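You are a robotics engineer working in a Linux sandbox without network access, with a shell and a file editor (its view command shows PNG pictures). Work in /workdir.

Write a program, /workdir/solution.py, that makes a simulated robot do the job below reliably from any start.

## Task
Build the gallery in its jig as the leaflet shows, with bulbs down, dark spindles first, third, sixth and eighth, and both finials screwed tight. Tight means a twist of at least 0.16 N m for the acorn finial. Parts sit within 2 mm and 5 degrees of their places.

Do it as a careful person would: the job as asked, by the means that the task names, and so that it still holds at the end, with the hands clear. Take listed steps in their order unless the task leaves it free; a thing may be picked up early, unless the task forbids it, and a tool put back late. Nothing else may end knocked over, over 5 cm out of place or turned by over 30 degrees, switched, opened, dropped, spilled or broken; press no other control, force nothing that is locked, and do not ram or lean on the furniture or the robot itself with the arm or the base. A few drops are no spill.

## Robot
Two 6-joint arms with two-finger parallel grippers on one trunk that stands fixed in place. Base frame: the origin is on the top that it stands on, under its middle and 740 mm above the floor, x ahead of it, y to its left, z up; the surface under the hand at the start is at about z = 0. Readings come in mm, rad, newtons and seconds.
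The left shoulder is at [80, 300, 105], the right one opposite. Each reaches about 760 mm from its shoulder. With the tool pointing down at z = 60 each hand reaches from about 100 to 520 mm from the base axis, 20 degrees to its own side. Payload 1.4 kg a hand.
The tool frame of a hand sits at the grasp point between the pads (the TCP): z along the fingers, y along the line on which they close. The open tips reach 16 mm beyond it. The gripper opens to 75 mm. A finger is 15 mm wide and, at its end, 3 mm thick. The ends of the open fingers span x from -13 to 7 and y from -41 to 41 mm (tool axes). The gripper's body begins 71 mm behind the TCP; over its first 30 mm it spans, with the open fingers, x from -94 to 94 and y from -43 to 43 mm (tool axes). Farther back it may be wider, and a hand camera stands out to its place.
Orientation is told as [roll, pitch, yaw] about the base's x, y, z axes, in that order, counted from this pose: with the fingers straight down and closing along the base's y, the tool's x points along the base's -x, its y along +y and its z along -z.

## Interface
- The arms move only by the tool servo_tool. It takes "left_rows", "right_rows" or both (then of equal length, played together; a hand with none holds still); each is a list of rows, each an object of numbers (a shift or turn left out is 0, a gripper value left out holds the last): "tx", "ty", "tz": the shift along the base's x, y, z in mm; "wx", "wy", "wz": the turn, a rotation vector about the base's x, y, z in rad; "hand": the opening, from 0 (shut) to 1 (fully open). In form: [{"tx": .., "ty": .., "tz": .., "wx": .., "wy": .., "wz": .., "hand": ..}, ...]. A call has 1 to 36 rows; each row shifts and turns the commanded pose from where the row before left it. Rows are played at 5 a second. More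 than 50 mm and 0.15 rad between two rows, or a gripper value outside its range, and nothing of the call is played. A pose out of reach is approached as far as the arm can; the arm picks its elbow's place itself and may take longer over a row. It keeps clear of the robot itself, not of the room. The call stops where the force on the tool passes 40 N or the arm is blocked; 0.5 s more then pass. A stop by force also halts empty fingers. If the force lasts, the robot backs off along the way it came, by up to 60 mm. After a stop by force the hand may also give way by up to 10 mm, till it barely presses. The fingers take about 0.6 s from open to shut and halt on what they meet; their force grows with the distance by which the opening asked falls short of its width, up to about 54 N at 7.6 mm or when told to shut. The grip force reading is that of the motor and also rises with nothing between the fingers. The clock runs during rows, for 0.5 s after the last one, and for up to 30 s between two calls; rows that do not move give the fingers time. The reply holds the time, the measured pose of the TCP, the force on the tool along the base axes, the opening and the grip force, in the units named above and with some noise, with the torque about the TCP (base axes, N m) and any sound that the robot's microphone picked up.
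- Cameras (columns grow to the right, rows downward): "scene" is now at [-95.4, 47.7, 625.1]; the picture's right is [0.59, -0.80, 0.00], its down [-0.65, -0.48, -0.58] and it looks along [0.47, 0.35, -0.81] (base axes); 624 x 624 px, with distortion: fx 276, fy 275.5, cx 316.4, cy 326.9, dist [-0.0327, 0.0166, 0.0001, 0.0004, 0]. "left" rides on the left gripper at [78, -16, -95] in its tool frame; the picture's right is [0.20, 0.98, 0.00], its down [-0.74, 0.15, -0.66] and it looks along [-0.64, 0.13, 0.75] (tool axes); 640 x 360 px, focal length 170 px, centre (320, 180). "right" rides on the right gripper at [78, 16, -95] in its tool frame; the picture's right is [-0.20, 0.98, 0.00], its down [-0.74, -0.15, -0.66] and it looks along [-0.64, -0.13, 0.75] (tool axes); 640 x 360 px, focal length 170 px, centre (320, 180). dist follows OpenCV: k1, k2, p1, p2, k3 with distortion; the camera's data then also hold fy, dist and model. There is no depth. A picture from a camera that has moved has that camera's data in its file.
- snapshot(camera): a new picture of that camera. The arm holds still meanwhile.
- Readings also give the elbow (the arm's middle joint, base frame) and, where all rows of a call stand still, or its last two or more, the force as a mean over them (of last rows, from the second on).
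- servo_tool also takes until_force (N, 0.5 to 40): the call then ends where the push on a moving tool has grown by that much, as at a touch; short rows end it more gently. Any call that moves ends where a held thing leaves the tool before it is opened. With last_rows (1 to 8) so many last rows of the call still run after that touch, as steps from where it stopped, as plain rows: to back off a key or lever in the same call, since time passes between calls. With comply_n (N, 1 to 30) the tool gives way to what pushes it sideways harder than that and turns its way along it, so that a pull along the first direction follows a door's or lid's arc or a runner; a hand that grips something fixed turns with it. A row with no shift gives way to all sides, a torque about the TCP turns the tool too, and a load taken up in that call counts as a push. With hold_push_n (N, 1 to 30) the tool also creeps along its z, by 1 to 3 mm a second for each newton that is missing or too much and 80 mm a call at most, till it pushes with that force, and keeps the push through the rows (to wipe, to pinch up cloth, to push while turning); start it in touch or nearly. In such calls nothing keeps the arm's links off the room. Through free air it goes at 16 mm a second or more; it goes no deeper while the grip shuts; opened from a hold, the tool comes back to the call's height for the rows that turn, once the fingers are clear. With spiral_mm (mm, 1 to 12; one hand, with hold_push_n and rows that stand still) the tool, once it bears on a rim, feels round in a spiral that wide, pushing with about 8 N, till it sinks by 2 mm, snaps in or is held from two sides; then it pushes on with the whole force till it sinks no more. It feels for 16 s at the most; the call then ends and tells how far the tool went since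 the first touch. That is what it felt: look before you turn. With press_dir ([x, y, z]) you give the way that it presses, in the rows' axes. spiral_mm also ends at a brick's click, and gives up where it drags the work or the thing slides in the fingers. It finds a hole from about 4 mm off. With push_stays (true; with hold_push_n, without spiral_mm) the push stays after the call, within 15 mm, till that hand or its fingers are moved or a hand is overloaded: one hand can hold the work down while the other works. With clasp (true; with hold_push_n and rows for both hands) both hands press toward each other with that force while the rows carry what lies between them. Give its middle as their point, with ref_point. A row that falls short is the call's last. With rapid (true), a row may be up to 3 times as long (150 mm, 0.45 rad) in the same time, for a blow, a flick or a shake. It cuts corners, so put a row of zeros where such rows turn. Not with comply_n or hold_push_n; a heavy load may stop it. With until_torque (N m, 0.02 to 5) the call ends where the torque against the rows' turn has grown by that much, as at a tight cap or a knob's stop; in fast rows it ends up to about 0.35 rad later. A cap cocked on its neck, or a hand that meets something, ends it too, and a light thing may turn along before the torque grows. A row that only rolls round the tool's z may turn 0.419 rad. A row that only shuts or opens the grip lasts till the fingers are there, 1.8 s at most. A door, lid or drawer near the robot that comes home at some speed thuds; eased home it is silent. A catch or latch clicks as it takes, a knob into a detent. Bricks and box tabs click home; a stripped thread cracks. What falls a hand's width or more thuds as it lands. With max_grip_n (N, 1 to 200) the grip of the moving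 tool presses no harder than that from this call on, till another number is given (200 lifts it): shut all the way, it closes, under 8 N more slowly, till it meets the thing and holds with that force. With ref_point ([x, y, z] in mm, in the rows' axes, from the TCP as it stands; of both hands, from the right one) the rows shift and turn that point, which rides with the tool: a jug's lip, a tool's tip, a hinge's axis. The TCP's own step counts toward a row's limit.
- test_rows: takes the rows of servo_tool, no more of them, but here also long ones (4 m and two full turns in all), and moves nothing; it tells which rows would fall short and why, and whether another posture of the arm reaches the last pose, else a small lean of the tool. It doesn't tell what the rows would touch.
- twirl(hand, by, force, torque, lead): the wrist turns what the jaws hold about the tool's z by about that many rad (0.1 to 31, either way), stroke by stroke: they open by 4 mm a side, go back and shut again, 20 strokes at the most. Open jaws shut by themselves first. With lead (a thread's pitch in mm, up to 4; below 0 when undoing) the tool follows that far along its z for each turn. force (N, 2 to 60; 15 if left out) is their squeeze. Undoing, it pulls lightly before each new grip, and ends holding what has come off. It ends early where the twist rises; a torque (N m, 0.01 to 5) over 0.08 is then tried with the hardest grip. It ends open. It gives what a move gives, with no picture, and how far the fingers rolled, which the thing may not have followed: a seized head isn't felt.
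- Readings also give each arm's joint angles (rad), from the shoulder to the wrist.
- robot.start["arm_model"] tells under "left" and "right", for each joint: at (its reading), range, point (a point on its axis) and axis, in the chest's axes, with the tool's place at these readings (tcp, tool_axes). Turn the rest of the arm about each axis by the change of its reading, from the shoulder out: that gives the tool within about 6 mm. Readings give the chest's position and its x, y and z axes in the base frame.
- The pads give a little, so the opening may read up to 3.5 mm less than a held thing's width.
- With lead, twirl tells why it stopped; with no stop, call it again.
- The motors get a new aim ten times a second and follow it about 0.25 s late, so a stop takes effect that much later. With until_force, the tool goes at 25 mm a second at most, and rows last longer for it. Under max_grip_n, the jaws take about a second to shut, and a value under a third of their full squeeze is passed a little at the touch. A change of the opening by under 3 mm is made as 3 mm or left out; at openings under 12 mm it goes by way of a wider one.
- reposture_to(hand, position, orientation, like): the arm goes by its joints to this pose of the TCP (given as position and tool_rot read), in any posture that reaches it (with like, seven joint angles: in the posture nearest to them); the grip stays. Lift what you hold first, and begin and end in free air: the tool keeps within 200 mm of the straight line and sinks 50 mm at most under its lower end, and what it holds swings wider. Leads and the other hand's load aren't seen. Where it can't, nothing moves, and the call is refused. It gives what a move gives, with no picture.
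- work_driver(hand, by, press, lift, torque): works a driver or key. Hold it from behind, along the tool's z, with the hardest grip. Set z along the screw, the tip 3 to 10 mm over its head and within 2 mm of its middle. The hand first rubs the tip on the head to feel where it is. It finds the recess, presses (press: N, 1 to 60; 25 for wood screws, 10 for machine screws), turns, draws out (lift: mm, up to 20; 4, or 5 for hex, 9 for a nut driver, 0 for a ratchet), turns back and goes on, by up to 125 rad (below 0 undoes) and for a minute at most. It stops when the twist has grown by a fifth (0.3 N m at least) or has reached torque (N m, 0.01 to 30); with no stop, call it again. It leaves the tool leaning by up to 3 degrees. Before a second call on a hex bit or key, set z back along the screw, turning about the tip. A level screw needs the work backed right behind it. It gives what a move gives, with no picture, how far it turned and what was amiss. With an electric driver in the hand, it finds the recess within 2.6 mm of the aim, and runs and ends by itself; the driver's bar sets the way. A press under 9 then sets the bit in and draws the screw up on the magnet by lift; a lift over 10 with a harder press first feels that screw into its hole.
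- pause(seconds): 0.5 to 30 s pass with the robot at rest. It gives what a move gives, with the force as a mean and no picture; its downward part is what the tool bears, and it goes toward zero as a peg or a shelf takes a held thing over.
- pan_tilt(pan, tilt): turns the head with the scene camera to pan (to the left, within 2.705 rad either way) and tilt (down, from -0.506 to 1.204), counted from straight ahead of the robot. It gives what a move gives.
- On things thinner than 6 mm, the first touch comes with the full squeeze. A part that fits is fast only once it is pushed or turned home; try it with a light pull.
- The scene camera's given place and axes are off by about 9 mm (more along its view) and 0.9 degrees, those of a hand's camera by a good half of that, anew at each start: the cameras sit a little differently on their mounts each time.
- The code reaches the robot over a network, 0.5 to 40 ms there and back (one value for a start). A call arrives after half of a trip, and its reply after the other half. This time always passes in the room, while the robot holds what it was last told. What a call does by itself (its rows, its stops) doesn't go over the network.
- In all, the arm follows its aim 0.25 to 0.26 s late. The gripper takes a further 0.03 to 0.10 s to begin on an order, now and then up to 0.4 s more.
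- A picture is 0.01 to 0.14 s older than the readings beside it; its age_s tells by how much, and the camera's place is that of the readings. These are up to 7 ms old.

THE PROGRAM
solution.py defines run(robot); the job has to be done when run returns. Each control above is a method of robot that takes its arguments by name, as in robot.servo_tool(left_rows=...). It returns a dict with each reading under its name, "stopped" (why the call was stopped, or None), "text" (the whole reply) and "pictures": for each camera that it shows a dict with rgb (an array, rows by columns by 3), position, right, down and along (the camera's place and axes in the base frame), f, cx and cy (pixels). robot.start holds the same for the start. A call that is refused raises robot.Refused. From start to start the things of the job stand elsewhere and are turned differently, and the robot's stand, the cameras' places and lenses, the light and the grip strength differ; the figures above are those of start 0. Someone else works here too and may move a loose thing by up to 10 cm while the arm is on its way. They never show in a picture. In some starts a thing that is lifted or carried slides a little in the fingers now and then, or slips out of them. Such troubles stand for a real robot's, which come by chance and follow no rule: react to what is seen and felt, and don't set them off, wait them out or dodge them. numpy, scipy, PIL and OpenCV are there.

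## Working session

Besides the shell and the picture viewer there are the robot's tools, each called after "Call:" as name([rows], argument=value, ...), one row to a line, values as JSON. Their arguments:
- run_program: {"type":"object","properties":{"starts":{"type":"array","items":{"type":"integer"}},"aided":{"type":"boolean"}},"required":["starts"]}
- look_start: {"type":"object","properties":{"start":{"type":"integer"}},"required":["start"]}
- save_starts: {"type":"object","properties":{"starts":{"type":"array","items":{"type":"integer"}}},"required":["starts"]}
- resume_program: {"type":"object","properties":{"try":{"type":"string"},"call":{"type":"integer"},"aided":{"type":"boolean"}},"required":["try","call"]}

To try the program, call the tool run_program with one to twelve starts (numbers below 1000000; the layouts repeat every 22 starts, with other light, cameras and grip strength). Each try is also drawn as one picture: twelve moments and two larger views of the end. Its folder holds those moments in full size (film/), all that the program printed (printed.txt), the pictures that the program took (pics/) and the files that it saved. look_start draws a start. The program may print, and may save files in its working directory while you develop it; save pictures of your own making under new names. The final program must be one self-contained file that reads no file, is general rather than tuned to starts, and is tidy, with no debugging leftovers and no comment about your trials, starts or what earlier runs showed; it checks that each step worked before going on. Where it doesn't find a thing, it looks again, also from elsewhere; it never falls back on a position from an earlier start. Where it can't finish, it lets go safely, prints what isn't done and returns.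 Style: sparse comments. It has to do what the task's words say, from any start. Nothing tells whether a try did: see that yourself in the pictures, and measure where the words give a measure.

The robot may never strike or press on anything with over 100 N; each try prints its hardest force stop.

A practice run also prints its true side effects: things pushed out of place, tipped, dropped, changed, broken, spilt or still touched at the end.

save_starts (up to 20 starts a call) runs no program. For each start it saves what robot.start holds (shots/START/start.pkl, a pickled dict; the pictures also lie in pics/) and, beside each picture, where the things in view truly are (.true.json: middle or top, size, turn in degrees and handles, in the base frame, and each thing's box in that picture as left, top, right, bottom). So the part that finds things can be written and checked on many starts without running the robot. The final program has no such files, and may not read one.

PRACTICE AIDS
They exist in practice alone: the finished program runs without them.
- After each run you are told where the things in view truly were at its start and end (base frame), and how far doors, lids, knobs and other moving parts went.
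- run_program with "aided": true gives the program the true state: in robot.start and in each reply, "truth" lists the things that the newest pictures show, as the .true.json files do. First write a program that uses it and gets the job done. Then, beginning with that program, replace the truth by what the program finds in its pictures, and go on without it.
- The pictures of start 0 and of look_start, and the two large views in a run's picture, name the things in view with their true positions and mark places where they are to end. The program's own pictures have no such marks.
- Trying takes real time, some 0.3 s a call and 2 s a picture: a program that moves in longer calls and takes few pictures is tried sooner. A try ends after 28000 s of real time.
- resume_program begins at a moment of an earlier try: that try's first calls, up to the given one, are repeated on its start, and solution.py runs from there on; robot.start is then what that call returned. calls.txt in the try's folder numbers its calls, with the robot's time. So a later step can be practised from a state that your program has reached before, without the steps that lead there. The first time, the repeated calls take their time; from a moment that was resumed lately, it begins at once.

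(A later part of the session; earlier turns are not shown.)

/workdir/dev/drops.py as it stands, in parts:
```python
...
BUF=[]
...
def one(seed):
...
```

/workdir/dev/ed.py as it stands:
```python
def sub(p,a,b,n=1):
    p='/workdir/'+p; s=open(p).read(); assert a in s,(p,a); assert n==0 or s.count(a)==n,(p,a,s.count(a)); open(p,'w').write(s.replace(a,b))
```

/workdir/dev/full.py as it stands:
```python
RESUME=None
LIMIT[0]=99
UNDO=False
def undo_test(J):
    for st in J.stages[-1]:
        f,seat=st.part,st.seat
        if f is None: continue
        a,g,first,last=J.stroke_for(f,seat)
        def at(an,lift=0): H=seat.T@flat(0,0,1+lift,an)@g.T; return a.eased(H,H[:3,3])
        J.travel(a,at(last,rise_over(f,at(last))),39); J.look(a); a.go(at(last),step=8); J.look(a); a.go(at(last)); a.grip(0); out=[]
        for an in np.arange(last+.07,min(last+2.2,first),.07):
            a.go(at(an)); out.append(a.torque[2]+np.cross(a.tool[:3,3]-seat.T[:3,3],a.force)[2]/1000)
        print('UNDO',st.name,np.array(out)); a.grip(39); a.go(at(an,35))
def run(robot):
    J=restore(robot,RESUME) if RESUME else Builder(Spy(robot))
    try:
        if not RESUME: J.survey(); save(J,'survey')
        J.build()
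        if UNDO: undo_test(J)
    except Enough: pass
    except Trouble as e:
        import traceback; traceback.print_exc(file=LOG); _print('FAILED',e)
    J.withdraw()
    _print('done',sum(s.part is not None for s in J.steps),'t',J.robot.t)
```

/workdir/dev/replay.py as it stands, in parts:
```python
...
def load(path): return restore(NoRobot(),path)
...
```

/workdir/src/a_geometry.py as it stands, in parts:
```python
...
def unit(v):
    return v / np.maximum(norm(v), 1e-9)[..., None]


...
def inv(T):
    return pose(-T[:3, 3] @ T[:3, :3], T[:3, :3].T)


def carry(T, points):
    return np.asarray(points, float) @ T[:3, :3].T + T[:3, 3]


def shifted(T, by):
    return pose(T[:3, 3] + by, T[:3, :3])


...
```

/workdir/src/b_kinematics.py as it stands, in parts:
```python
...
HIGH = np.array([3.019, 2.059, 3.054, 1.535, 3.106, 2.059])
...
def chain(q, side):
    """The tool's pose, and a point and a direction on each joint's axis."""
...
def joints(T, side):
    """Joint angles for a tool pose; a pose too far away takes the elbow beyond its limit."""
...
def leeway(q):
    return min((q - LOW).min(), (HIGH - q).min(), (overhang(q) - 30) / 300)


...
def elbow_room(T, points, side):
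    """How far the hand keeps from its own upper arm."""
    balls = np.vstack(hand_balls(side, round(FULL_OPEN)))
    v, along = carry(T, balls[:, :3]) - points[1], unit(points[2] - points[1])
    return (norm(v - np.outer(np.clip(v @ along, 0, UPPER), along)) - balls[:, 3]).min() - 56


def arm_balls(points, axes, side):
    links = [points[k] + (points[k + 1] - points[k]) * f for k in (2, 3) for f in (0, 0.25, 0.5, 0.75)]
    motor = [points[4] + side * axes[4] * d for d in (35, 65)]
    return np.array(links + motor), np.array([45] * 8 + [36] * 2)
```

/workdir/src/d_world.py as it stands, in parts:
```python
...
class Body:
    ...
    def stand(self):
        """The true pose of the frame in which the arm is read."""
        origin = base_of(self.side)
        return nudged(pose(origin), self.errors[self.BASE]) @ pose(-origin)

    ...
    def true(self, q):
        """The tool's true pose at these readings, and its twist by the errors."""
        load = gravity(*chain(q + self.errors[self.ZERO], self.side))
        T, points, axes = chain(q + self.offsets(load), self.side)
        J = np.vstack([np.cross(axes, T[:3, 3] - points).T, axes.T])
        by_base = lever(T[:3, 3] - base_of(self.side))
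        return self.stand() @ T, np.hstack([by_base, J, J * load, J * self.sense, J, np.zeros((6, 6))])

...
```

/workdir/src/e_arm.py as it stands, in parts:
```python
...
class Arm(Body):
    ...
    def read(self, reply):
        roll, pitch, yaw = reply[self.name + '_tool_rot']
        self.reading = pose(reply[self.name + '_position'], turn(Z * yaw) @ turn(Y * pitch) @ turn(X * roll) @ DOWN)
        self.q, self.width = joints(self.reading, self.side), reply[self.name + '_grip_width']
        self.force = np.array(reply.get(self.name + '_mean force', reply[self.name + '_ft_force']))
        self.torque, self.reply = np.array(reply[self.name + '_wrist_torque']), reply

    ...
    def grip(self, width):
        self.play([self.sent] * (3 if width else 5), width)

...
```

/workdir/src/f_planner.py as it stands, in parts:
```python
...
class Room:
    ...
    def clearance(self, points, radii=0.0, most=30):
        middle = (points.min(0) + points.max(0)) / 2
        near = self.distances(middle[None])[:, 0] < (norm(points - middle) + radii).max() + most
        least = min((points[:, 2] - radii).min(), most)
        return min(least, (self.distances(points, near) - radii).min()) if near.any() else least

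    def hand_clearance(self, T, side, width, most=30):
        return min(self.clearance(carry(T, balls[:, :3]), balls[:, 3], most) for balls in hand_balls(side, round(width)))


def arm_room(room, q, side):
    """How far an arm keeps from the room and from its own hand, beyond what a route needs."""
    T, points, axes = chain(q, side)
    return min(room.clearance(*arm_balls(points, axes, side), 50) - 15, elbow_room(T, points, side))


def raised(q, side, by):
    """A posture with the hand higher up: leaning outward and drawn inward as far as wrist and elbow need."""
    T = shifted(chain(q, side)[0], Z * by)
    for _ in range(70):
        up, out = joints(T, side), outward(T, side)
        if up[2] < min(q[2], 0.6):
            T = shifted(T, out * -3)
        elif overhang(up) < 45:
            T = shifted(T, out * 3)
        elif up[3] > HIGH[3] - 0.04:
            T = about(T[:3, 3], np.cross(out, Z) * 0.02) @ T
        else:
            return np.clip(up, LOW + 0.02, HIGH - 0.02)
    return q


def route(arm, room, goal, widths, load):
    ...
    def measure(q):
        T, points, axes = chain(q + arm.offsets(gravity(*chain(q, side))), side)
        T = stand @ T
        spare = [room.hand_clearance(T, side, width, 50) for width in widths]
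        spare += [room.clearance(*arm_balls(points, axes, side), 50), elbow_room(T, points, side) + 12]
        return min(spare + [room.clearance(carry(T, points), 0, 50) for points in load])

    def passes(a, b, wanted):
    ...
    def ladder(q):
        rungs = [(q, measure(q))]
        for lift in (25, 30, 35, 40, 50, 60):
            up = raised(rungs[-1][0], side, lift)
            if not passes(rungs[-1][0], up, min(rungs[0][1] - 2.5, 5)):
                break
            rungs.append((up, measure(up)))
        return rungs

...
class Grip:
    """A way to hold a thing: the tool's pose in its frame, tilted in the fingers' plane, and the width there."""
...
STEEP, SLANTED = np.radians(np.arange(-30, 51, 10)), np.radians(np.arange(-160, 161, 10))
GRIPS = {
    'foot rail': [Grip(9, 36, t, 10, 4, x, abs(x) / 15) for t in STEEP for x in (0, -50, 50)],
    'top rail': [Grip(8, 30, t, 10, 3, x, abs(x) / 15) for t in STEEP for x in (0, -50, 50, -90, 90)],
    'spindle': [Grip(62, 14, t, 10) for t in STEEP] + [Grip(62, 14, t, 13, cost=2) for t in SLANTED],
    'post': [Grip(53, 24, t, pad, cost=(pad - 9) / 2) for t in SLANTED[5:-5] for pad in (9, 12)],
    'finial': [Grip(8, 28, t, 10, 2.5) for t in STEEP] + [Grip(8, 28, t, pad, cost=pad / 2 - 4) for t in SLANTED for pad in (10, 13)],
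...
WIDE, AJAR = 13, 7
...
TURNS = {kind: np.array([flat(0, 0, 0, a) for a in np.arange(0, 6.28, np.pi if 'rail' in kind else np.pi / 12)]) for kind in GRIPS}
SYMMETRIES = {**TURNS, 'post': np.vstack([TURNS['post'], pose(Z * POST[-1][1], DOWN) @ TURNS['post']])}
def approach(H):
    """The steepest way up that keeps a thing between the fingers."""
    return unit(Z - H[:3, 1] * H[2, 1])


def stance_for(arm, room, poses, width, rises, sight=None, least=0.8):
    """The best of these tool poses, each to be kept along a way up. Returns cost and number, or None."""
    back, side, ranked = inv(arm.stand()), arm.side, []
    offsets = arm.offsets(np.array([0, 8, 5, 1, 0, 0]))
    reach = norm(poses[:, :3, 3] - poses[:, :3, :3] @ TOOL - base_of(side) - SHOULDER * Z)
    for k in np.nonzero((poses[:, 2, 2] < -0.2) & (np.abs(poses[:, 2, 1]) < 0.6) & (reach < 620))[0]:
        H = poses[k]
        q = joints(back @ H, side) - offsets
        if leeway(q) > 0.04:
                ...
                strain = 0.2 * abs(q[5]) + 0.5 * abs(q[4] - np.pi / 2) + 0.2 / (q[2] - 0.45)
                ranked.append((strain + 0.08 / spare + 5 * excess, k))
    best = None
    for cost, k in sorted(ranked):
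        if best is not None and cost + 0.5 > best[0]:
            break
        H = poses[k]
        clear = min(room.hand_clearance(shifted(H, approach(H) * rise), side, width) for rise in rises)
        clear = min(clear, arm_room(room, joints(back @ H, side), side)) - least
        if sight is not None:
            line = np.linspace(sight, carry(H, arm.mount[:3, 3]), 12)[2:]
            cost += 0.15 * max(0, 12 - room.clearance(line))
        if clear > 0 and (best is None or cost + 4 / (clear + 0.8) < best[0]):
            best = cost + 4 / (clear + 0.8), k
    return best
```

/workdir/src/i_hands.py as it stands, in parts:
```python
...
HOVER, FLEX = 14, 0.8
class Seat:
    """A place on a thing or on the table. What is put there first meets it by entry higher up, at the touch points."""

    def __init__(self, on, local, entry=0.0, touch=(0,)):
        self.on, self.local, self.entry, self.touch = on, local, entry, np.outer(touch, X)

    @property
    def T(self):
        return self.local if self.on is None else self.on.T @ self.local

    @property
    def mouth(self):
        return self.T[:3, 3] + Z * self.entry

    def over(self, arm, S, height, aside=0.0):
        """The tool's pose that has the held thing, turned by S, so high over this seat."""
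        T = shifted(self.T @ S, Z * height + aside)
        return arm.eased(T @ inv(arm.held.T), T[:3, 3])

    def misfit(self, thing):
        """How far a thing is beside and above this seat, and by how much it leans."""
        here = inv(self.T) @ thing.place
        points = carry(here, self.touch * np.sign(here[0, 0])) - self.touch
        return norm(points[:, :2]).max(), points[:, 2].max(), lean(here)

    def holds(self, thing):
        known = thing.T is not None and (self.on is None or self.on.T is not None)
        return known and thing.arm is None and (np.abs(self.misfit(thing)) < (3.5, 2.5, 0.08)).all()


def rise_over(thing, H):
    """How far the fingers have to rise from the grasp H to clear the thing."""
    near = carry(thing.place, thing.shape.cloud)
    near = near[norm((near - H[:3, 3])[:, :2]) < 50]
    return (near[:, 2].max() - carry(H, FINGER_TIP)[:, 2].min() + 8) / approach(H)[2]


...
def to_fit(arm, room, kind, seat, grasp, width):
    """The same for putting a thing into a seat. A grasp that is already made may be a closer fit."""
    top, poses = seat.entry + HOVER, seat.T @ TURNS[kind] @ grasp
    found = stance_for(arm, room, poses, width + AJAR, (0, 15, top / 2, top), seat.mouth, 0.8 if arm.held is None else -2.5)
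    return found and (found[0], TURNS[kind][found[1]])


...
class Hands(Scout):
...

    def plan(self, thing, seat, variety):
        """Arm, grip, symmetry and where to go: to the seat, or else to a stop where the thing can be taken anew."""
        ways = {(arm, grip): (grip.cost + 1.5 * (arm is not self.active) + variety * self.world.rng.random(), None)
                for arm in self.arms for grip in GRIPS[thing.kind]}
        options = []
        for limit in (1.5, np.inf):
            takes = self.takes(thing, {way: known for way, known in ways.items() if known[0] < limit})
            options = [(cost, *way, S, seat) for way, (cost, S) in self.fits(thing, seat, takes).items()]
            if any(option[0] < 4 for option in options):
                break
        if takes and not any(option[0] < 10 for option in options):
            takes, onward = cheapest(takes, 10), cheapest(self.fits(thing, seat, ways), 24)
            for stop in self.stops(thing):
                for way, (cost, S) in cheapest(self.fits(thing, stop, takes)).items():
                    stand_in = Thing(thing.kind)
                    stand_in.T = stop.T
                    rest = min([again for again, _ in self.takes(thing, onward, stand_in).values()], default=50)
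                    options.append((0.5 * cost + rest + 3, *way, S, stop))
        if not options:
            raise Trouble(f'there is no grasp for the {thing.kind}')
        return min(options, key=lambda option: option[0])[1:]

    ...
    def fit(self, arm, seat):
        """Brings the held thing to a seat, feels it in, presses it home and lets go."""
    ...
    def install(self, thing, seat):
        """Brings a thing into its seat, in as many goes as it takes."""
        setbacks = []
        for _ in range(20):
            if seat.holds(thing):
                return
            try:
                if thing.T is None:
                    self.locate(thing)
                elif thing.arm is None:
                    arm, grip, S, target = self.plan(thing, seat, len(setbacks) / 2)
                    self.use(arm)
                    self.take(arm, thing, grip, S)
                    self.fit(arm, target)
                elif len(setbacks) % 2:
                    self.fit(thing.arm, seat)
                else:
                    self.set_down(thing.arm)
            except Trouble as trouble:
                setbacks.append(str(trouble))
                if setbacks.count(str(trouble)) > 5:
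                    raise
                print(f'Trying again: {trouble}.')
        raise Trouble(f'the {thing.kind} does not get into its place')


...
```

```bash
cd /workdir; cat > /tmp/t11.py <<'EOF'
__name__='x'
exec(open('/workdir/dev/drops.py').read())
def probe(J,part,grips,wide):
    out=[]
    for arm in J.arms:
        room=J.room(arm); back,side=inv(arm.stand()),arm.side; best=(-99,)
        for g in grips:
            for S in SYMMETRIES[part.kind]:
                H=part.T@S@g.T
                if H[2,2]>-.2 or abs(H[2,1])>.6: continue
                q=joints(back@H,side)
                if leeway(q)<.04 or q[2]<.6: continue
                rise=max(rise_over(part,H),14)
                up=joints(back@shifted(H,approach(H)*rise),side); ex=max(0,up[3]-HIGH[3]+.15); up[3]-=ex
                if leeway(up)<.04 or ex>.3 or up[2]<.51: continue
                hc=min(room.hand_clearance(shifted(H,approach(H)*r),side,g.width+wide) for r in (0,rise/2,rise)); ar=arm_room(room,q,side)
                if min(hc,ar)>best[0]: best=(min(hc,ar),hc,ar,np.degrees(g.tilt))
        out.append(np.round(best,1))
    return out
for seed in map(int,sys.argv[1:]):
    ok,line,tr,J,part,st=one(seed); _print(line,part.T[:3,2])
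    _print('   now',probe(J,part,GRIPS[part.kind],WIDE),'narrow',probe(J,part,GRIPS[part.kind],7))
    if part.kind=='spindle':
        _print('   belly',probe(J,part,[Grip(28,16.2,t,13) for t in SLANTED],9),'shallow',probe(J,part,[Grip(62,14,t,15) for t in SLANTED],9))
EOF
export OMP_NUM_THREADS=1; python /tmp/t11.py 4 6 8 18 31 36 44 45 50 73 74 77 78 97 107 110 111 117 122 149 151 152 168 173 175 182 195 2>&1 | sed 's/array//g' | cut -c1-200
```

```text
4 lay 15 spindle 8 at [160. 345.  34.] lean 91 plans 0 1s FAILED [-0.98  0.2  -0.02]
   now [([ -7.8,  -3.9,  -7.8, -80. ]), ([-99])] narrow [([ -7.8,  -2.4,  -7.8, -80. ]), ([-99])]
   belly [([ -7.8,  -7.8,  -6. , -70. ]), ([-99])] shallow [([ -7.4,  -1.5,  -7.4, -80. ]), ([-99])]
6 lay 9 spindle 5 at [175. 198.  34.] lean 91 plans 0 1s FAILED [ 0.46  0.89 -0.02]
   now [([   0.4,    0.4,   32. , -130. ]), ([  0.5,   0.5,  35. , 130. ])] narrow [([   2.7,    2.7,   16.3, -100. ]), ([  1.1,   1.1,  35. , 120. ])]
   belly [([  3.9,   3.9,  23.9, -90. ]), ([  3.,   3.,  35., 110.])] shallow [([   2.8,    2.8,   32.3, -130. ]), ([  2.5,   2.5,  35. , 130. ])]
8 lay 15 finial 2 at [119. 194.  16.] lean 0 plans 0 7s FAILED [0. 0. 1.]
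   now [([-3.8, -3.4, -3.8, 10. ]), ([-6.7, -6.7, 29.1, 30. ])] narrow [([-3.8, -3.4, -3.8, 10. ]), ([-6.2, -6.2, 29.1, 30. ])]
18 lay 19 end post 2 at [503. 720.  12.] lean 90 plans 0 0s FAILED [0.47 0.88 0.  ]
   now [([-25., -25.,  35., -60.]), ([-99])] narrow [([-25., -25.,  35., -60.]), ([-99])]
31 lay 12 spindle 1 at [334. -51.   8.] lean 91 plans 0 1s FAILED [-0.95 -0.32 -0.02]
   now [([-1.1, -1.1, 35. , 90. ]), ([ -1.2,  -1.2,  35. , -90. ])] narrow [([-1.9, -1.9, 35. , 90. ]), ([ -1.9,  -1.9,  35. , -90. ])]
   belly [([  3.9,   3.9,  35. , -90. ]), ([  3.9,   3.9,  35. , -90. ])] shallow [([ 0.3,  0.3, 35. , 90. ]), ([  0.3,   0.3,  35. , -90. ])]
36 lay 8 spindle 6 at [369. 256.  34.] lean 91 plans 0 1s FAILED [-0.27  0.96 -0.02]
   now [([ -7.2,  -7.2,  35. , 110. ]), ([ -8.7,  -8.7,  30.8, 150. ])] narrow [([ -4.4,  -4.4,  35. , 110. ]), ([ -8.7,  -8.7,  30.8, 150. ])]
   belly [([   1. ,    1. ,   25.5, -120. ]), ([-12.2, -12.2,  28.5, 130. ])] shallow [([ -4.7,  -4.7,  35. , 110. ]), ([ -7.7,  -7.7,  32.6, 150. ])]
44 lay 14 spindle 4 at [217. 432.   8.] lean 91 plans 0 1s FAILED [-0.05  1.   -0.02]
   now [([ 0.,  0., 35., 90.]), ([-99])] narrow [([ 1.7,  1.7, 35. , 80. ]), ([-99])]
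   belly [([ 0.9,  0.9, 35. , 90. ]), ([-48.3, -48.3,  35. , 160. ])] shallow [([ 2.5,  2.5, 35. , 90. ]), ([-99])]
45 lay 20 spindle 8 at [183. 271.  34.] lean 91 plans 0 2s FAILED [-0.    1.   -0.02]
   now [([  -0.7,   -0.5,   -0.7, -120. ]), ([  0.4,   0.4,  27.3, 140. ])] narrow [([  -0.7,   -0.5,   -0.7, -120. ]), ([  0.4,   0.4,  27.3, 140. ])]
   belly [([  -0.4,   -0.4,    3.7, -100. ]), ([  1.3,   1.3,  35. , 120. ])] shallow [([  -0.5,   -0.5,   -0.5, -120. ]), ([  1.8,   1.8,  28.7, 140. ])]
50 lay 17 finial 1 at [225. 127.  14.] lean 90 plans 0 2s FAILED [-0.78  0.63  0.  ]
   now [([ -3.1,  -3.1,  35. , -70. ]), ([ -3.1,  -3.1,  35. , -70. ])] narrow [([ -1.5,  -1.5,  35. , -70. ]), ([ -1.5,  -1.5,  35. , -70. ])]
73 lay 18 spindle 4 at [173. 400.  34.] lean 91 plans 0 1s FAILED [-0.79 -0.61 -0.02]
   now [([ -10.3,   -5.5,  -10.3, -100. ]), ([-61.6, -61.6, -36.5, -30. ])] narrow [([ -10.3,   -5.5,  -10.3, -100. ]), ([-61.6, -61.6, -36.5, -30. ])]
   belly [([ -9.6,  -9.6,  -1.8, -90. ]), ([-42. , -42. , -41.8, -30. ])] shallow [([  -9.4,   -5.6,   -9.4, -100. ]), ([-65.2, -65.2, -39.7, -30. ])]
74 lay 4 spindle 8 at [458. 141.  17.] lean 91 plans 0 1s FAILED [-0.81  0.58 -0.02]
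   now [([  0.,   0.,  35., -90.]), ([-3.5, -3.5, 35. , 90. ])] narrow [([  0.8,   0.8,  35. , -90. ]), ([-2., -2., 35., 90.])]
   belly [([  2.8,   2.8,  27.9, -70. ]), ([-2.3, -2.3, 35. , 90. ])] shallow [([  2.5,   2.5,  35. , -90. ]), ([-0.7, -0.7, 35. , 90. ])]
77 lay 1 spindle 8 at [384. 190.  34.] lean 91 plans 0 1s FAILED [-0.32  0.95 -0.02]
   now [([ -0.7,  -0.7,  23.2, -90. ]), ([ -5.4,  -5.4,  35. , 140. ])] narrow [([ -1.4,  -1.4,  23.2, -90. ]), ([ -3.4,  -3.4,  35. , 140. ])]
   belly [([  3.9,   3.9,  35. , -90. ]), ([  1.1,   1.1,  35. , 140. ])] shallow [([  0.8,   0.8,  23.2, -90. ]), ([ -3.4,  -3.4,  35. , 140. ])]
78 lay 16 finial 2 at [451. 743.  14.] lean 90 plans 0 0s FAILED [ 0.73 -0.69  0.  ]
   now [([ -0.4,  -0.4,  35. , -90. ]), ([-99])] narrow [([  1.1,   1.1,  35. , -90. ]), ([-99])]
97 lay 3 spindle 6 at [170. 332.  34.] lean 91 plans 0 1s FAILED [-0.49 -0.87 -0.02]
   now [([ -8.3,  -7.4,  -8.3, -70. ]), ([ -2.9,  -2.9,  31.1, -50. ])] narrow [([ -8.3,  -7.3,  -8.3, -70. ]), ([ -2.2,  -2.2,  31.1, -50. ])]
   belly [([  1.4,   1.7,   1.4, -80. ]), ([-10. , -10. ,   4.3, -50. ])] shallow [([ -7.9,  -6.6,  -7.9, -70. ]), ([ -1.,  -1.,  31., -50.])]
107 lay 2 spindle 7 at [386. -18.   8.] lean 91 plans 0 1s FAILED [-0.89  0.45 -0.02]
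   now [([ -5.4,  -5.4,  35. , -80. ]), ([ -4.5,  -4.5,  35. , 100. ])] narrow [([ -2.9,  -2.9,  35. , -80. ]), ([-2.4, -2.4, 35. , 90. ])]
   belly [([  0.1,   0.1,  35. , -80. ]), ([   2.1,    2.1,   35. , -100. ])] shallow [([ -2.9,  -2.9,  35. , -80. ]), ([ -1.8,  -1.8,  35. , 100. ])]
110 lay 13 spindle 8 at [315. 130.  17.] lean 91 plans 0 1s FAILED [-0.91 -0.42 -0.02]
   now [([ -3.,  -3.,  35., -70.]), ([ -3.,  -3.,  35., -70.])] narrow [([  -0.4,   -0.4,   27.1, -110. ]), ([ -0.9,  -0.9,  35. , -70. ])]
   belly [([  3.9,   3.9,  35. , -90. ]), ([  2.8,   2.8,  35. , -70. ])] shallow [([  -0.9,   -0.9,   17.1, -120. ]), ([ -1.1,  -1.1,  35. , -70. ])]
111 lay 10 spindle 2 at [193.  67.  17.] lean 91 plans 0 1s FAILED [ 0.22  0.98 -0.02]
   now [([ -3.5,  -3.5,  35. , -90. ]), ([-3.5, -3.5,  9.7, 90. ])] narrow [([  -1.4,   -1.4,   35. , -120. ]), ([ -1.4,  -1.4,  35. , 120. ])]
   belly [([  3.9,   3.9,  35. , -90. ]), ([ 3.9,  3.9, 35. , 90. ])] shallow [([ -0.7,  -0.7,  35. , -90. ]), ([-0.7, -0.7,  9.6, 90. ])]
117 lay 2 spindle 2 at [ 336. -118.   17.] lean 91 plans 0 1s FAILED [-0.99 -0.16 -0.02]
   now [([  -3.3,   -3.3,   34.1, -110. ]), ([  -3.3,   -3.3,   35. , -110. ])] narrow [([  -0.7,   -0.7,   34.1, -110. ]), ([  -0.7,   -0.7,   35. , -110. ])]
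   belly [([ 0.9,  0.9, 35. , 90. ]), ([  0.9,   0.9,  35. , -90. ])] shallow [([-0.7, -0.7, 35. , 90. ]), ([ -0.7,  -0.7,  35. , -90. ])]
122 lay 18 spindle 2 at [146. 244.  34.] lean 91 plans 0 1s FAILED [-0.14  0.99 -0.02]
   now [([  -5.1,   -1.9,   -5.1, -120. ]), ([  0.4,   0.4,  35. , 140. ])] narrow [([  -5.1,   -1.1,   -5.1, -120. ]), ([  0.4,   0.4,  35. , 140. ])]
   belly [([  0.9,   0.9,   3.8, -90. ]), ([  2.2,   2.2,  34.7, 120. ])] shallow [([  -4.1,    0.3,   -4.1, -120. ]), ([  1.8,   1.8,  35. , 140. ])]
149 lay 6 spindle 4 at [291. 352.  34.] lean 91 plans 0 1s FAILED [ 0.44 -0.9  -0.02]
   now [([  -0.9,   -0.9,   35. , -100. ]), ([-20.7, -20.7,  32.3, -50. ])] narrow [([   1.6,    1.6,    1.6, -120. ]), ([-20.7, -20.7,  32.3, -50. ])]
   belly [([   3.8,    3.8,   23.7, -100. ]), ([-29.8, -29.8,  21. , -40. ])] shallow [([   1.5,    1.5,   35. , -100. ]), ([-19.7, -19.7,  33.2, -50. ])]
151 lay 16 spindle 5 at [162.  47.  17.] lean 91 plans 0 2s FAILED [-0.95  0.31 -0.02]
   now [([  -2.3,   -2.3,   35. , -110. ]), ([ -2.2,  -2.2,  35. , 120. ])] narrow [([  -0.1,   -0.1,   35. , -100. ]), ([  0.1,   0.1,  25. , 100. ])]
   belly [([  1.1,   1.1,  27.4, -50. ]), ([  1.1,   1.1,   7.5, -50. ])] shallow [([   0.,    0.,   35., -110.]), ([  0.1,   0.1,  35. , 110. ])]
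152 lay 15 spindle 4 at [167. -26.  17.] lean 91 plans 0 2s FAILED [-0.94  0.34 -0.02]
   now [([ -0.2,  -0.2,  35. , -90. ]), ([ -0. ,  -0. ,  31.6, 130. ])] narrow [([   2.4,    2.4,   35. , -110. ]), ([   2.4,    2.4,   27.9, -110. ])]
   belly [([  3.9,   3.9,  35. , -90. ]), ([ 3.9,  3.9, 35. , 90. ])] shallow [([  2.1,   2.1,  35. , -90. ]), ([ 2.4,  2.4, 16. , 90. ])]
168 lay 8 foot rail at [354. 518.  53.] lean 0 plans 0 0s FAILED [0. 0. 1.]
   now [([-1.3, -1.3, 35. , 20. ]), ([-99])] narrow [([ 1.7,  1.7, 35. , 20. ]), ([-99])]
173 lay 18 spindle 8 at [252.  35.  17.] lean 91 plans 0 1s FAILED [ 0.94  0.35 -0.02]
   now [([ -0.9,  -0.9,  35. , 100. ]), ([ -0.9,  -0.9,  35. , 100. ])] narrow [([   1.3,    1.3,   35. , -110. ]), ([  0.9,   0.9,  35. , 130. ])]
   belly [([ -1.5,  -1.5,  35. , -70. ]), ([-2.1, -2.1, 35. , 90. ])] shallow [([  1.5,   1.5,  35. , 100. ]), ([  1.5,   1.5,  35. , 100. ])]
175 lay 16 spindle 8 at [366. 242.   8.] lean 91 plans 0 1s FAILED [-0.34  0.94 -0.02]
   now [([  0.6,   1.4,   0.6, -80. ]), ([ -2.8,  -2.8,  35. , 130. ])] narrow [([  2.5,   2.5,   5. , 100. ]), ([ -2.,  -2.,  35., 130.])]
   belly [([ 3.9,  3.9,  4.1, 90. ]), ([ -3.7,  -3.7,  13.9, 110. ])] shallow [([  2. ,   2. ,  12.2, -70. ]), ([ -0.8,  -0.8,  35. , 130. ])]
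182 lay 17 spindle 5 at [348. -27.   8.] lean 91 plans 0 1s FAILED [ 0.9   0.43 -0.02]
   now [([ -2.2,  -2.2,  34. , 120. ]), ([ -2.2,  -2.2,  35. , 120. ])] narrow [([  -0.2,   -0.2,   35. , -130. ]), ([ -0.7,  -0.7,  35. , 110. ])]
   belly [([  3.9,   3.9,  35. , -90. ]), ([  3.8,   3.8,  35. , 100. ])] shallow [([   0.3,    0.3,   35. , -120. ]), ([ -0.,  -0.,  35., 120.])]
195 lay 5 spindle 1 at [158. 235.  34.] lean 91 plans 0 1s FAILED [-1.   -0.02 -0.02]
   now [([ -2.2,   0.1,  -2.2, -90. ]), ([  0.1,   0.1,  35. , -90. ])] narrow [([ -1.7,  -1.7,  -0.3, -80. ]), ([  0.9,   0.9,  35. , -90. ])]
   belly [([ -0.7,  -0.7,   8.5, -70. ]), ([-2.3, -2.3, 20. , 90. ])] shallow [([ -0.5,  -0.5,   0.1, -80. ]), ([  2.4,   2.4,  28.4, -80. ])]
```

```bash
cd /workdir; cat > /tmp/e2.py <<'EOF'
exec(open('/workdir/dev/ed.py').read())
P='src/f_planner.py'
sub(P,"sight=None, least=0.8):","sight=None):")
sub(P,"arm_room(room, joints(back @ H, side), side)) - least\n","arm_room(room, joints(back @ H, side), side))\n        cost += 4 / max(clear, 0.8) + 4 * max(0.8 - clear, 0)\n")
sub(P,'''        if clear > 0 and (best is None or cost + 4 / (clear + 0.8) < best[0]):
            best = cost + 4 / (clear + 0.8), k
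''','''        if clear > -2.5 and (best is None or cost < best[0]):
            best = cost, k
''')
sub(P,"[Grip(62, 14, t, 13, cost=2) for t in SLANTED],","[Grip(62, 14, t, 13, cost=2) for t in SLANTED]\n    + [Grip(28, 16.5, t, 13, cost=4) for t in SLANTED if 0.8 < abs(t) < 2.3],")
P='src/i_hands.py'
sub(P,'''    """The same for putting a thing into a seat. A grasp that is already made may be a closer fit."""
    top, poses = seat.entry + HOVER, seat.T @ TURNS[kind] @ grasp
    found = stance_for(arm, room, poses, width + AJAR, (0, 15, top / 2, top), seat.mouth, 0.8 if arm.held is None else -2.5)
''','''    """The same for putting a thing into a seat."""
    top = seat.entry + HOVER
    found = stance_for(arm, room, seat.T @ TURNS[kind] @ grasp, width + AJAR, (0, 15, top / 2, top), seat.T[:3, 3] + Z * seat.entry)
''')
sub(P,'''    @property
    def mouth(self):
        return self.T[:3, 3] + Z * self.entry

''','')
EOF
python /tmp/e2.py && python dev/build.py devlib.py exp_base.py full.py;  export OMP_NUM_THREADS=1 OPENBLAS_NUM_THREADS=1; (timeout 550 python dev/drops.py 0 100 > /tmp/d0.txt 2>&1 &  timeout 550 python dev/drops.py 100 200 > /tmp/d1.txt 2>&1; wait); cut -c1-230 /tmp/d0.txt /tmp/d1.txt
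```

```text
4 lay 15 spindle 8 at [160. 345.  34.] lean 91 plans 0 2s FAILED ['FAIL there is no grasp for the spindle', 'Trying again: there is no grasp for the spindle.']
8 lay 15 finial 2 at [119. 194.  16.] lean 0 plans 0 8s FAILED ['FAIL there is no grasp for the finial', 'Trying again: there is no grasp for the finial.']
13 lay 19 finial 1 at [416. 637.  14.] lean 90 plans 6 9s FAILED ['FAIL there is no free way for the arm', 'Trying again: there is no free way for the arm.']
18 lay 19 end post 2 at [503. 720.  12.] lean 90 plans 0 1s FAILED ['FAIL there is no grasp for the post', 'Trying again: there is no grasp for the post.']
19 lay 12 finial 2 at [318. 169.  40.] lean 90 plans 6 3s FAILED ['FAIL there is no free way for the arm', 'Trying again: there is no free way for the arm.']
50 lay 17 finial 1 at [225. 127.  14.] lean 90 plans 0 2s FAILED ['FAIL there is no grasp for the finial', 'Trying again: there is no grasp for the finial.']
73 lay 18 spindle 4 at [173. 400.  34.] lean 91 plans 0 1s FAILED ['FAIL there is no grasp for the spindle', 'Trying again: there is no grasp for the spindle.']
97 lay 3 spindle 6 at [170. 332.  34.] lean 91 plans 3 4s OK ['Trying again: there is no free way for the arm.']
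ok 93
195 lay 5 spindle 1 at [158. 235.  34.] lean 91 plans 6 15s FAILED ['FAIL there is no free way for the arm', 'Trying again: there is no free way for the arm.']
ok 99
```

```bash
cd /workdir; cat > /tmp/t12.py <<'EOF'
__name__='x'
exec(open('/workdir/dev/drops.py').read())
_r=route; N=[0]
def route(arm,room,goal,widths,load):
    r=_r(arm,room,goal,widths,load)
    if r is None and N[0]<1:
        N[0]+=1
        for nm,q in (('start',joints(arm.sent,arm.side)),('goal',goal)):
            for lift in (0,25,30,35,40):
                q=raised(q,arm.side,lift) if lift else q; T=arm.true(q)[0]; _,p,ax=chain(q,arm.side)
                _print(nm,q,T[:3,3],np.array([room.hand_clearance(T,arm.side,max(widths),50),room.clearance(*arm_balls(p,ax,arm.side),50),elbow_room(T,p,arm.side),room.clearance(carry(T,load[0]),0,50) if load else 0]))
    return r
for seed in map(int,sys.argv[1:]):
    N[0]=0; ok,line,tr,J,part,st=one(seed); _print(line,part.T[:3,2]); _print('\n'.join(l[:200] for l in BUF if l.startswith('PLAN')))
EOF
python /tmp/t12.py 13 19 195
```

```text
start [-1.   -0.37  1.74  1.3   1.57 -0.  ] [178.81 485.13 220.05] [50.   50.   64.23  0.  ]
start [-1.   -0.32  1.61  1.4   1.57 -0.  ] [178.95 485.34 245.2 ] [50.   50.   66.73  0.  ]
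start [-1.   -0.3   1.46  1.48  1.57 -0.  ] [179.07 485.54 275.33] [50.   50.   67.92  0.  ]
start [-1.   -0.32  1.34  1.49  1.57 -0.  ] [179.17 485.68 310.36] [50.   50.   73.35  0.  ]
start [-1.   -0.34  1.23  1.47  1.57 -0.  ] [179.25 485.81 350.35] [50.   50.   82.58  0.  ]
goal [-0.88  0.95  0.7   1.33  1.16 -0.56] [401.53 643.95  52.86] [  1.42  50.   135.93   0.  ]
goal [-0.88  0.94  0.61  1.42  1.16 -0.56] [397.98 639.63  78.02] [ -0.42  50.   117.95   0.  ]
goal [-0.88  0.88  0.61  1.49  1.16 -0.56] [388.69 628.37 108.34] [ 17.33  50.   104.39   0.  ]
goal [-0.88  0.7   0.78  1.46  1.16 -0.56] [373.57 610.01 143.74] [ 45.25  50.   111.04   0.  ]
goal [-0.88  0.59  0.81  1.49  1.16 -0.56] [362.37 596.39 184.08] [ 50.    50.   105.47   0.  ]
13 lay 19 finial 1 at [416. 637.  14.] lean 90 plans 6 9s FAILED [0.97 0.24 0.  ]
PLAN finial [416. 637.  14.] lean 90 left tilt 110 cost 4.5 z [ 0.39 -0.15 -0.91] yz -0.26 STOP [ 18. 659.  14.] [1. 0. 0.] 1.5s
PLAN finial [416. 637.  14.] lean 90 left tilt 110 cost 4.5 z [ 0.39 -0.15 -0.91] yz -0.26 STOP [ 18. 659.  14.] [1. 0. 0.] 1.5s
PLAN finial [416. 637.  14.] lean 90 left tilt 110 cost 4.5 z [ 0.39 -0.15 -0.91] yz -0.26 STOP [ 18. 659.  14.] [1. 0. 0.] 1.4s
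PLAN finial [416. 637.  14.] lean 90 left tilt 110 cost 4.5 z [ 0.39 -0.15 -0.91] yz -0.26 STOP [ 18. 659.  14.] [1. 0. 0.] 1.5s
PLAN finial [416. 637.  14.] lean 90 left tilt 110 cost 4.5 z [ 0.39 -0.15 -0.91] yz -0.26 STOP [ 18. 659.  14.] [1. 0. 0.] 1.5s
PLAN finial [416. 637.  14.] lean 90 left tilt 110 cost 4.5 z [ 0.39 -0.15 -0.91] yz -0.26 STOP [ 18. 659.  14.] [1. 0. 0.] 1.5s
start [-1.   -0.37  1.74  1.3   1.57 -0.  ] [178.81 485.13 220.05] [50.   50.   64.23  0.  ]
start [-1.   -0.32  1.61  1.4   1.57 -0.  ] [178.95 485.34 245.2 ] [50.   50.   66.73  0.  ]
start [-1.   -0.3   1.46  1.48  1.57 -0.  ] [179.07 485.54 275.33] [50.   50.   67.92  0.  ]
start [-1.   -0.32  1.34  1.49  1.57 -0.  ] [179.17 485.68 310.36] [50.   50.   73.35  0.  ]
start [-1.   -0.34  1.23  1.47  1.57 -0.  ] [179.25 485.81 350.35] [50.   50.   82.58  0.  ]
goal [-0.04 -0.08  2.38  0.7   0.88  1.78] [317.49 170.19  75.36] [ 13.53  50.   109.88   0.  ]
goal [-0.04 -0.13  2.31  0.82  0.88  1.78] [317.64 170.2  100.21] [ 10.73  50.   110.92   0.  ]
goal [-0.04 -0.17  2.22  0.95  0.88  1.78] [317.87 170.2  130.08] [  4.26  50.   115.71   0.  ]
goal [-0.04 -0.19  2.1   1.09  0.88  1.78] [318.19 170.21 165.  ] [ 30.2   50.   122.94   0.  ]
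goal [-0.04 -0.19  1.94  1.25  0.88  1.78] [318.58 170.23 204.99] [ 50.    50.   131.05   0.  ]
19 lay 12 finial 2 at [318. 169.  40.] lean 90 plans 6 3s FAILED [-0.19  0.98  0.  ]
PLAN finial [318. 169.  40.] lean 90 left tilt 50 cost 1.0 z [ 0.12 -0.63 -0.77] yz 0.00 direct 0.1s
PLAN finial [318. 169.  40.] lean 90 left tilt 50 cost 1.0 z [ 0.12 -0.63 -0.77] yz 0.00 direct 0.6s
PLAN finial [318. 169.  40.] lean 90 left tilt 50 cost 1.0 z [ 0.12 -0.63 -0.77] yz 0.00 direct 0.6s
PLAN finial [318. 169.  40.] lean 90 left tilt 50 cost 1.0 z [ 0.12 -0.63 -0.77] yz 0.00 direct 0.6s
PLAN finial [318. 169.  40.] lean 90 left tilt 50 cost 1.0 z [ 0.12 -0.63 -0.77] yz 0.00 direct 0.0s
PLAN finial [318. 169.  40.] lean 90 left tilt -30 cost 0.7 z [ 0.17 -0.85 -0.5 ] yz 0.00 direct 0.6s
start [ 0.   -0.49  1.25  1.08  1.57  0.  ] [ 300.14 -300.    447.02] [ 50.    50.   153.36   0.  ]
start [ 0.   -0.38  1.03  1.2   1.57  0.  ] [ 300.21 -300.    472.35] [ 50.    50.   138.98   0.  ]
start [ 0.   -0.19  0.63  1.4   1.57  0.  ] [ 300.27 -300.    502.88] [ 50.    50.   100.97   0.  ]
start [ 0.   -0.19  0.63  1.4   1.57  0.  ] [ 300.27 -300.    502.88] [ 50.    50.   100.97   0.  ]
start [ 0.   -0.19  0.63  1.4   1.57  0.  ] [ 300.27 -300.    502.88] [ 50.    50.   100.97   0.  ]
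goal [1.33 0.9  0.76 1.2  1.52 1.32] [135.06 225.91  66.2 ] [ -2.74  50.   176.21   0.  ]
goal [1.33 0.92 0.63 1.32 1.52 1.32] [134.46 223.44  91.33] [ -7.74  50.   168.79   0.  ]
goal [1.33 0.86 0.61 1.39 1.52 1.32] [131.04 209.26 121.68] [  1.72  50.   163.84   0.  ]
goal [1.33 0.77 0.64 1.46 1.52 1.32] [125.5  186.33 157.2 ] [  9.86  50.   159.35   0.  ]
goal [1.33 0.6  0.77 1.46 1.52 1.32] [118.53 157.44 197.74] [ 23.99  50.   159.34   0.  ]
195 lay 5 spindle 1 at [158. 235.  34.] lean 91 plans 6 15s FAILED [-1.   -0.02 -0.02]
PLAN spindle [158. 235.  34.] lean 91 right tilt -90 cost 4.0 z [ 0.01  0.26 -0.97] yz 0.26 STOP [ 386. -287.    8.] [-0.5   0.87 -0.02] 2.6s
PLAN spindle [158. 235.  34.] lean 91 right tilt -80 cost 4.0 z [ 0.19  0.26 -0.95] yz 0.26 STOP [ 386. -287.    8.] [-0.5   0.87 -0.02] 2.5s
PLAN spindle [158. 235.  34.] lean 91 right tilt -80 cost 4.0 z [ 0.19  0.26 -0.95] yz 0.26 STOP [ 386. -287.    8.] [-0.5   0.87 -0.02] 2.5s
PLAN spindle [158. 235.  34.] lean 91 right tilt -80 cost 4.0 z [ 0.19  0.26 -0.95] yz 0.26 STOP [ 386. -287.    8.] [-0.5   0.87 -0.02] 2.5s
PLAN spindle [158. 235.  34.] lean 91 right tilt -80 cost 4.0 z [ 0.19  0.26 -0.95] yz 0.26 STOP [ 386. -287.    8.] [-0.5   0.87 -0.02] 2.5s
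PLAN spindle [158. 235.  34.] lean 91 right tilt -80 cost 4.0 z [ 0.19  0.26 -0.95] yz 0.26 STOP [ 386. -287.    8.] [-0.5   0.87 -0.02] 2.5s
```

```bash
cd /workdir; cat > /tmp/e3.py <<'EOF'
exec(open('/workdir/dev/ed.py').read())
P='src/f_planner.py'
sub(P,'''def raised(q, side, by):
    """A posture with the hand higher up: leaning outward and drawn inward as far as wrist and elbow need."""
    T = shifted(chain(q, side)[0], Z * by)
''','''def raised(q, side, by, backward=0):
    """A posture with the hand higher up: leaning outward and drawn inward as far as wrist and elbow need."""
    T = chain(q, side)[0]
    T = shifted(T, unit(Z - backward * T[:3, 2]) * by)
''')
sub(P,'''            up = raised(rungs[-1][0], side, lift)
            if not passes(rungs[-1][0], up, min(rungs[0][1] - 2.5, 5)):
                break
            rungs.append((up, measure(up)))
''','''            ups = (raised(q, side, lift, backward) for backward in (0, 1, 9))
            q = next((up for up in ups if passes(q, up, min(rungs[0][1] - 2.5, 5))), None)
            if q is None:
                break
            rungs.append((q, measure(q)))
''')
P='src/i_hands.py'
sub(P,'''    def plan(self, thing, seat, variety):
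        """Arm, grip, symmetry and where to go: to the seat, or else to a stop where the thing can be taken anew."""
        ways = {(arm, grip): (grip.cost + 1.5 * (arm is not self.active) + variety * self.world.rng.random(), None)
                for arm in self.arms for grip in GRIPS[thing.kind]}
        options = []
''','''    def plan(self, thing, seat, failed):
        """Arm, grip, symmetry and where to go: to the seat, or else to a stop where the thing can be taken anew."""
        def price(arm, grip):
            shunned = sum(2 * np.exp(-3 * abs(grip.tilt - g.tilt)) for a, g in failed[1:] if a is arm)
            return grip.cost + 1.5 * (arm is not self.active) + shunned

        ways = {way: (price(*way), None) for way in product(self.arms, GRIPS[thing.kind])}
''')
sub(P,'''        setbacks = []
        for _ in range(20):''','''        setbacks, tried = [], []
        for _ in range(20):''')
sub(P,'''self.plan(thing, seat, len(setbacks) / 2)
''','''self.plan(thing, seat, tried)
                    tried.append((arm, grip))
''')
sub(P,"def plan(self, thing, seat, failed):","def plan(self, thing, seat, tried):")
sub(P,"for a, g in failed[1:] if","for a, g in tried[1:] if")
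EOF
python /tmp/e3.py && python dev/build.py devlib.py exp_base.py full.py;  export OMP_NUM_THREADS=1 OPENBLAS_NUM_THREADS=1; python /tmp/t12.py 13 19 195 | grep -v "^start\|^goal"; (timeout 550 python dev/drops.py 200 330 > /tmp/d0.txt 2>&1 &  timeout 550 python dev/drops.py 330 460 > /tmp/d1.txt 2>&1; wait); cut -c1-230 /tmp/d0.txt /tmp/d1.txt
```

```text
13 lay 19 finial 1 at [416. 637.  14.] lean 90 plans 2 4s OK [0. 0. 1.]
PLAN finial [416. 637.  14.] lean 90 left tilt 110 cost 4.5 z [ 0.39 -0.15 -0.91] yz -0.26 STOP [ 18. 659.  14.] [1. 0. 0.] 1.6s
PLAN finial [ 35. 659.  12.] lean 109 left tilt 70 cost 2.8 z [-0.64  0.   -0.77] yz 0.00 direct 0.2s
19 lay 12 finial 2 at [318. 169.  40.] lean 90 plans 1 2s OK [0. 0. 1.]
PLAN finial [318. 169.  40.] lean 90 left tilt 50 cost 1.0 z [ 0.12 -0.63 -0.77] yz 0.00 direct 0.1s
195 lay 5 spindle 1 at [158. 235.  34.] lean 91 plans 6 15s OK [0. 0. 1.]
PLAN spindle [158. 235.  34.] lean 91 right tilt -90 cost 4.0 z [ 0.01  0.26 -0.97] yz 0.26 STOP [ 386. -287.    8.] [-0.5   0.87 -0.02] 2.7s
PLAN spindle [158. 235.  34.] lean 91 right tilt -80 cost 4.0 z [ 0.19  0.26 -0.95] yz 0.26 STOP [ 386. -287.    8.] [-0.5   0.87 -0.02] 2.6s
PLAN spindle [158. 235.  34.] lean 91 right tilt -80 cost 4.0 z [ 0.19  0.26 -0.95] yz 0.26 STOP [ 386. -287.    8.] [-0.5   0.87 -0.02] 2.6s
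PLAN spindle [158. 235.  34.] lean 91 right tilt -80 cost 4.0 z [ 0.19  0.26 -0.95] yz 0.26 STOP [ 386. -287.    8.] [-0.5   0.87 -0.02] 2.6s
PLAN spindle [158. 235.  34.] lean 91 left tilt -70 cost 6.0 z [ 0.35  0.25 -0.9 ] yz 0.26 STOP [253. 569.   8.] [-1.    0.   -0.02] 2.6s
PLAN spindle [214. 569.   8.] lean 91 left tilt 50 cost 3.0 z [ 0.66  0.   -0.75] yz -0.00 direct 0.4s
212 lay 0 spindle 4 at [259. 108.  17.] lean 91 plans 0 3s FAILED ['FAIL there is no grasp for the spindle', 'Trying again: there is no grasp for the spindle.']
239 lay 18 spindle 3 at [179. 419.  34.] lean 91 plans 0 1s FAILED ['FAIL there is no grasp for the spindle', 'Trying again: there is no grasp for the spindle.']
258 lay 11 finial 1 at [377. 567.  14.] lean 90 plans 10 26s FAILED ['FAIL the finial does not get into its place']
295 lay 3 spindle 1 at [207.  51.  17.] lean 91 plans 0 3s FAILED ['FAIL there is no grasp for the spindle', 'Trying again: there is no grasp for the spindle.']
322 lay 2 spindle 7 at [353. 139.  34.] lean 91 plans 0 2s FAILED ['FAIL there is no grasp for the spindle', 'Trying again: there is no grasp for the spindle.']
ok 125
353 lay 3 foot rail at [194. 511.  53.] lean 0 plans 0 0s FAILED ['FAIL there is no grasp for the foot rail', 'Trying again: there is no grasp for the foot rail.']
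363 lay 1 finial 2 at [502. 860.  16.] lean 0 plans 0 0s FAILED ['FAIL there is no grasp for the finial', 'Trying again: there is no grasp for the finial.']
374 lay 16 spindle 8 at [187. 300.  34.] lean 91 plans 0 2s FAILED ['FAIL there is no grasp for the spindle', 'Trying again: there is no grasp for the spindle.']
375 lay 6 finial 2 at [573. 818.  16.] lean 0 plans 0 0s FAILED ['FAIL there is no grasp for the finial', 'Trying again: there is no grasp for the finial.']
386 lay 7 spindle 5 at [256.  63.  17.] lean 91 plans 0 2s FAILED ['FAIL there is no grasp for the spindle', 'Trying again: there is no grasp for the spindle.']
389 lay 3 spindle 8 at [353. 210.   8.] lean 91 plans 3 4s OK ['Trying again: there is no free way for the arm.']
417 lay 3 spindle 6 at [299. 298.  34.] lean 91 plans 3 4s OK ['Trying again: there is no free way for the arm.']
443 lay 3 spindle 7 at [286. 310.  34.] lean 91 plans 4 13s OK ['Trying again: there is no free way for the arm.']
451 lay 16 spindle 3 at [180. 387.  34.] lean 91 plans 2 4s OK ['Trying again: there is no free way for the arm.']
ok 125
```

```bash
cd /workdir; python dev/drops.py 258 | grep "PLAN\|Trying" | head -5 | cut -c1-200; python dev/mock.py 1 4 6 10 11 16 17 18 20 2>&1 | cut -c1-170 | grep -v "direct\|INSPECT\|^\[" 
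```

```text
PLAN finial [377. 567.  14.] lean 90 left tilt 100 cost 3.0 z [ 0.14  0.1  -0.98] yz 0.00 STOP [ 18. 659.  14.] [1. 0. 0.] 2.1s
PLAN finial [ 35. 659.  12.] lean 109 left tilt 90 cost 3.0 z [-0.33  0.   -0.94] yz 0.00 STOP [202. 576.  14.] [ 0.87 -0.5   0.  ] 2.6s
PLAN finial [218. 567.  12.] lean 109 left tilt -90 cost 3.0 z [-0.29  0.17 -0.94] yz 0.00 STOP [336. 538.  14.] [-0.87  0.5   0.  ] 2.6s
PLAN finial [320. 547.  12.] lean 109 left tilt -110 cost 3.0 z [-0.01  0.   -1.  ] yz 0.00 STOP [336. 538.  14.] [-0.87  0.5   0.  ] 2.7s
PLAN finial [320. 547.  12.] lean 109 left tilt 70 cost 2.8 z [ 0.55 -0.32 -0.77] yz 0.00 STOP [336. 538.  14.] [-0.87  0.5   0.  ] 2.7s
===== 1
STROKE left tilt 10 span 3.00
STROKE left tilt 0 span 4.05
time 794 calls 549 looks 104
===== 4
STROKE left tilt 10 span 3.00
STROKE left tilt 0 span 4.05
time 790 calls 549 looks 104
===== 6
STROKE left tilt 10 span 3.00
PLAN finial [529. 744.  14.] lean 90 left tilt 140 cost 4.5 z [ 0.56  0.53 -0.64] yz 0.00 STOP [ 75. 709.  14.] [1. 0. 0.] 0.8s
STROKE left tilt 0 span 4.05
time 811 calls 563 looks 108
===== 10
STROKE left tilt 10 span 3.00
STROKE left tilt 0 span 4.05
time 790 calls 548 looks 104
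===== 11
STROKE left tilt 20 span 2.10
STROKE left tilt 10 span 2.40
time 809 calls 595 looks 116
===== 16
STROKE left tilt 0 span 4.05
STROKE left tilt 0 span 3.30
time 795 calls 550 looks 103
===== 17
STROKE left tilt 40 span 1.80
STROKE left tilt 0 span 4.05
time 811 calls 587 looks 113
===== 18
PLAN post [432. 603.  12.] lean 90 left tilt 110 cost 2.0 z [ 0.27  0.22 -0.94] yz 0.00 STOP [272. -63.  21.] [ 0.5  -0.87  0.  ] 3.8s
STROKE left tilt 0 span 4.05
STROKE left tilt 0 span 3.30
time 821 calls 561 looks 107
===== 20
STROKE left tilt 0 span 4.05
PLAN finial [392. 814.  14.] lean 90 left tilt 130 cost 3.0 z [ 0.35  0.54 -0.77] yz 0.00 STOP [ 46. 659.  14.] [-1.  0.  0.] 1.2s
STROKE left tilt 0 span 3.30
time 823 calls 566 looks 107
```

```bash
cd /workdir; grep -h -A60 "PLAN finial.*STOP" runs/03[0-4]*/log.txt runs/02[5-9]*/log.txt | grep "PLAN finial" | cut -c1-170
```

```text
PLAN finial [425. 756.  14.] lean 91 left tilt -100 cost 4.5 z [ 0.24  0.18 -0.95] yz -0.26 STOP [164. 700.  23.] [-1.  0.  0.] 1.5s
PLAN finial [440. 700.  14.] lean 89 left tilt 50 cost 1.0 z [ 0.62 -0.1  -0.78] yz 0.00 direct 0.2s
PLAN finial [524. 746.  13.] lean 91 left tilt 130 cost 4.5 z [ 0.5   0.43 -0.75] yz 0.26 STOP [252. 663.  23.] [ 0.87 -0.5   0.  ] 0.8s
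PLAN finial [266. 651.  21.] lean 110 left tilt 70 cost 2.8 z [-0.56  0.31 -0.77] yz -0.00 direct 0.2s
PLAN finial [399. 808.  14.] lean 90 left tilt 130 cost 3.0 z [-0.01  0.65 -0.76] yz 0.00 STOP [276. 649.  23.] [-0.87  0.5   0.  ] 1.1s
PLAN finial [263. 658.  23.] lean 88 left tilt 50 cost 1.0 z [ 0.54 -0.31 -0.78] yz -0.00 direct 0.3s
PLAN finial [424. 756.  14.] lean 90 left tilt -90 cost 4.5 z [ 0.09  0.24 -0.97] yz -0.26 STOP [164. 700.  23.] [-1.  0.  0.] 1.8s
PLAN finial [422. 739.  12.] lean 110 left tilt -110 cost 4.5 z [ 0.08  0.24 -0.97] yz -0.25 STOP [164. 700.  23.] [-1.  0.  0.] 2.0s
PLAN finial [147. 701.  23.] lean 90 left tilt 50 cost 1.0 z [ 0.65 -0.01 -0.76] yz 0.00 direct 0.0s
PLAN finial [581. 516.  12.] lean 110 left tilt 130 cost 4.5 z [ 0.41  0.03 -0.91] yz 0.25 STOP [367. 332.  23.] [0. 1. 0.] 1.4s
PLAN finial [363. 355.  21.] lean 110 left tilt 70 cost 2.8 z [ 0.06 -0.63 -0.77] yz -0.00 direct 0.2s
PLAN finial [409. 735.  12.] lean 109 left tilt -110 cost 3.0 z [ 0.07  0.24 -0.97] yz -0.25 STOP [226. -24.  23.] [-0.87 -0.5   0.  ] 2.0s
PLAN finial [208. -32.  21.] lean 108 left tilt 70 cost 2.8 z [ 0.5   0.36 -0.79] yz 0.01 direct 0.3s
PLAN finial [302. 829.  13.] lean 109 left tilt 140 cost 4.5 z [ 0.19  0.51 -0.84] yz -0.24 STOP [316. -42.  23.] [ 0.5  -0.87  0.  ] 1.0s
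PLAN finial [342. -59.  21.] lean 109 right tilt 60 cost 2.4 z [-0.04  0.75 -0.66] yz -0.01 direct 0.2s
```

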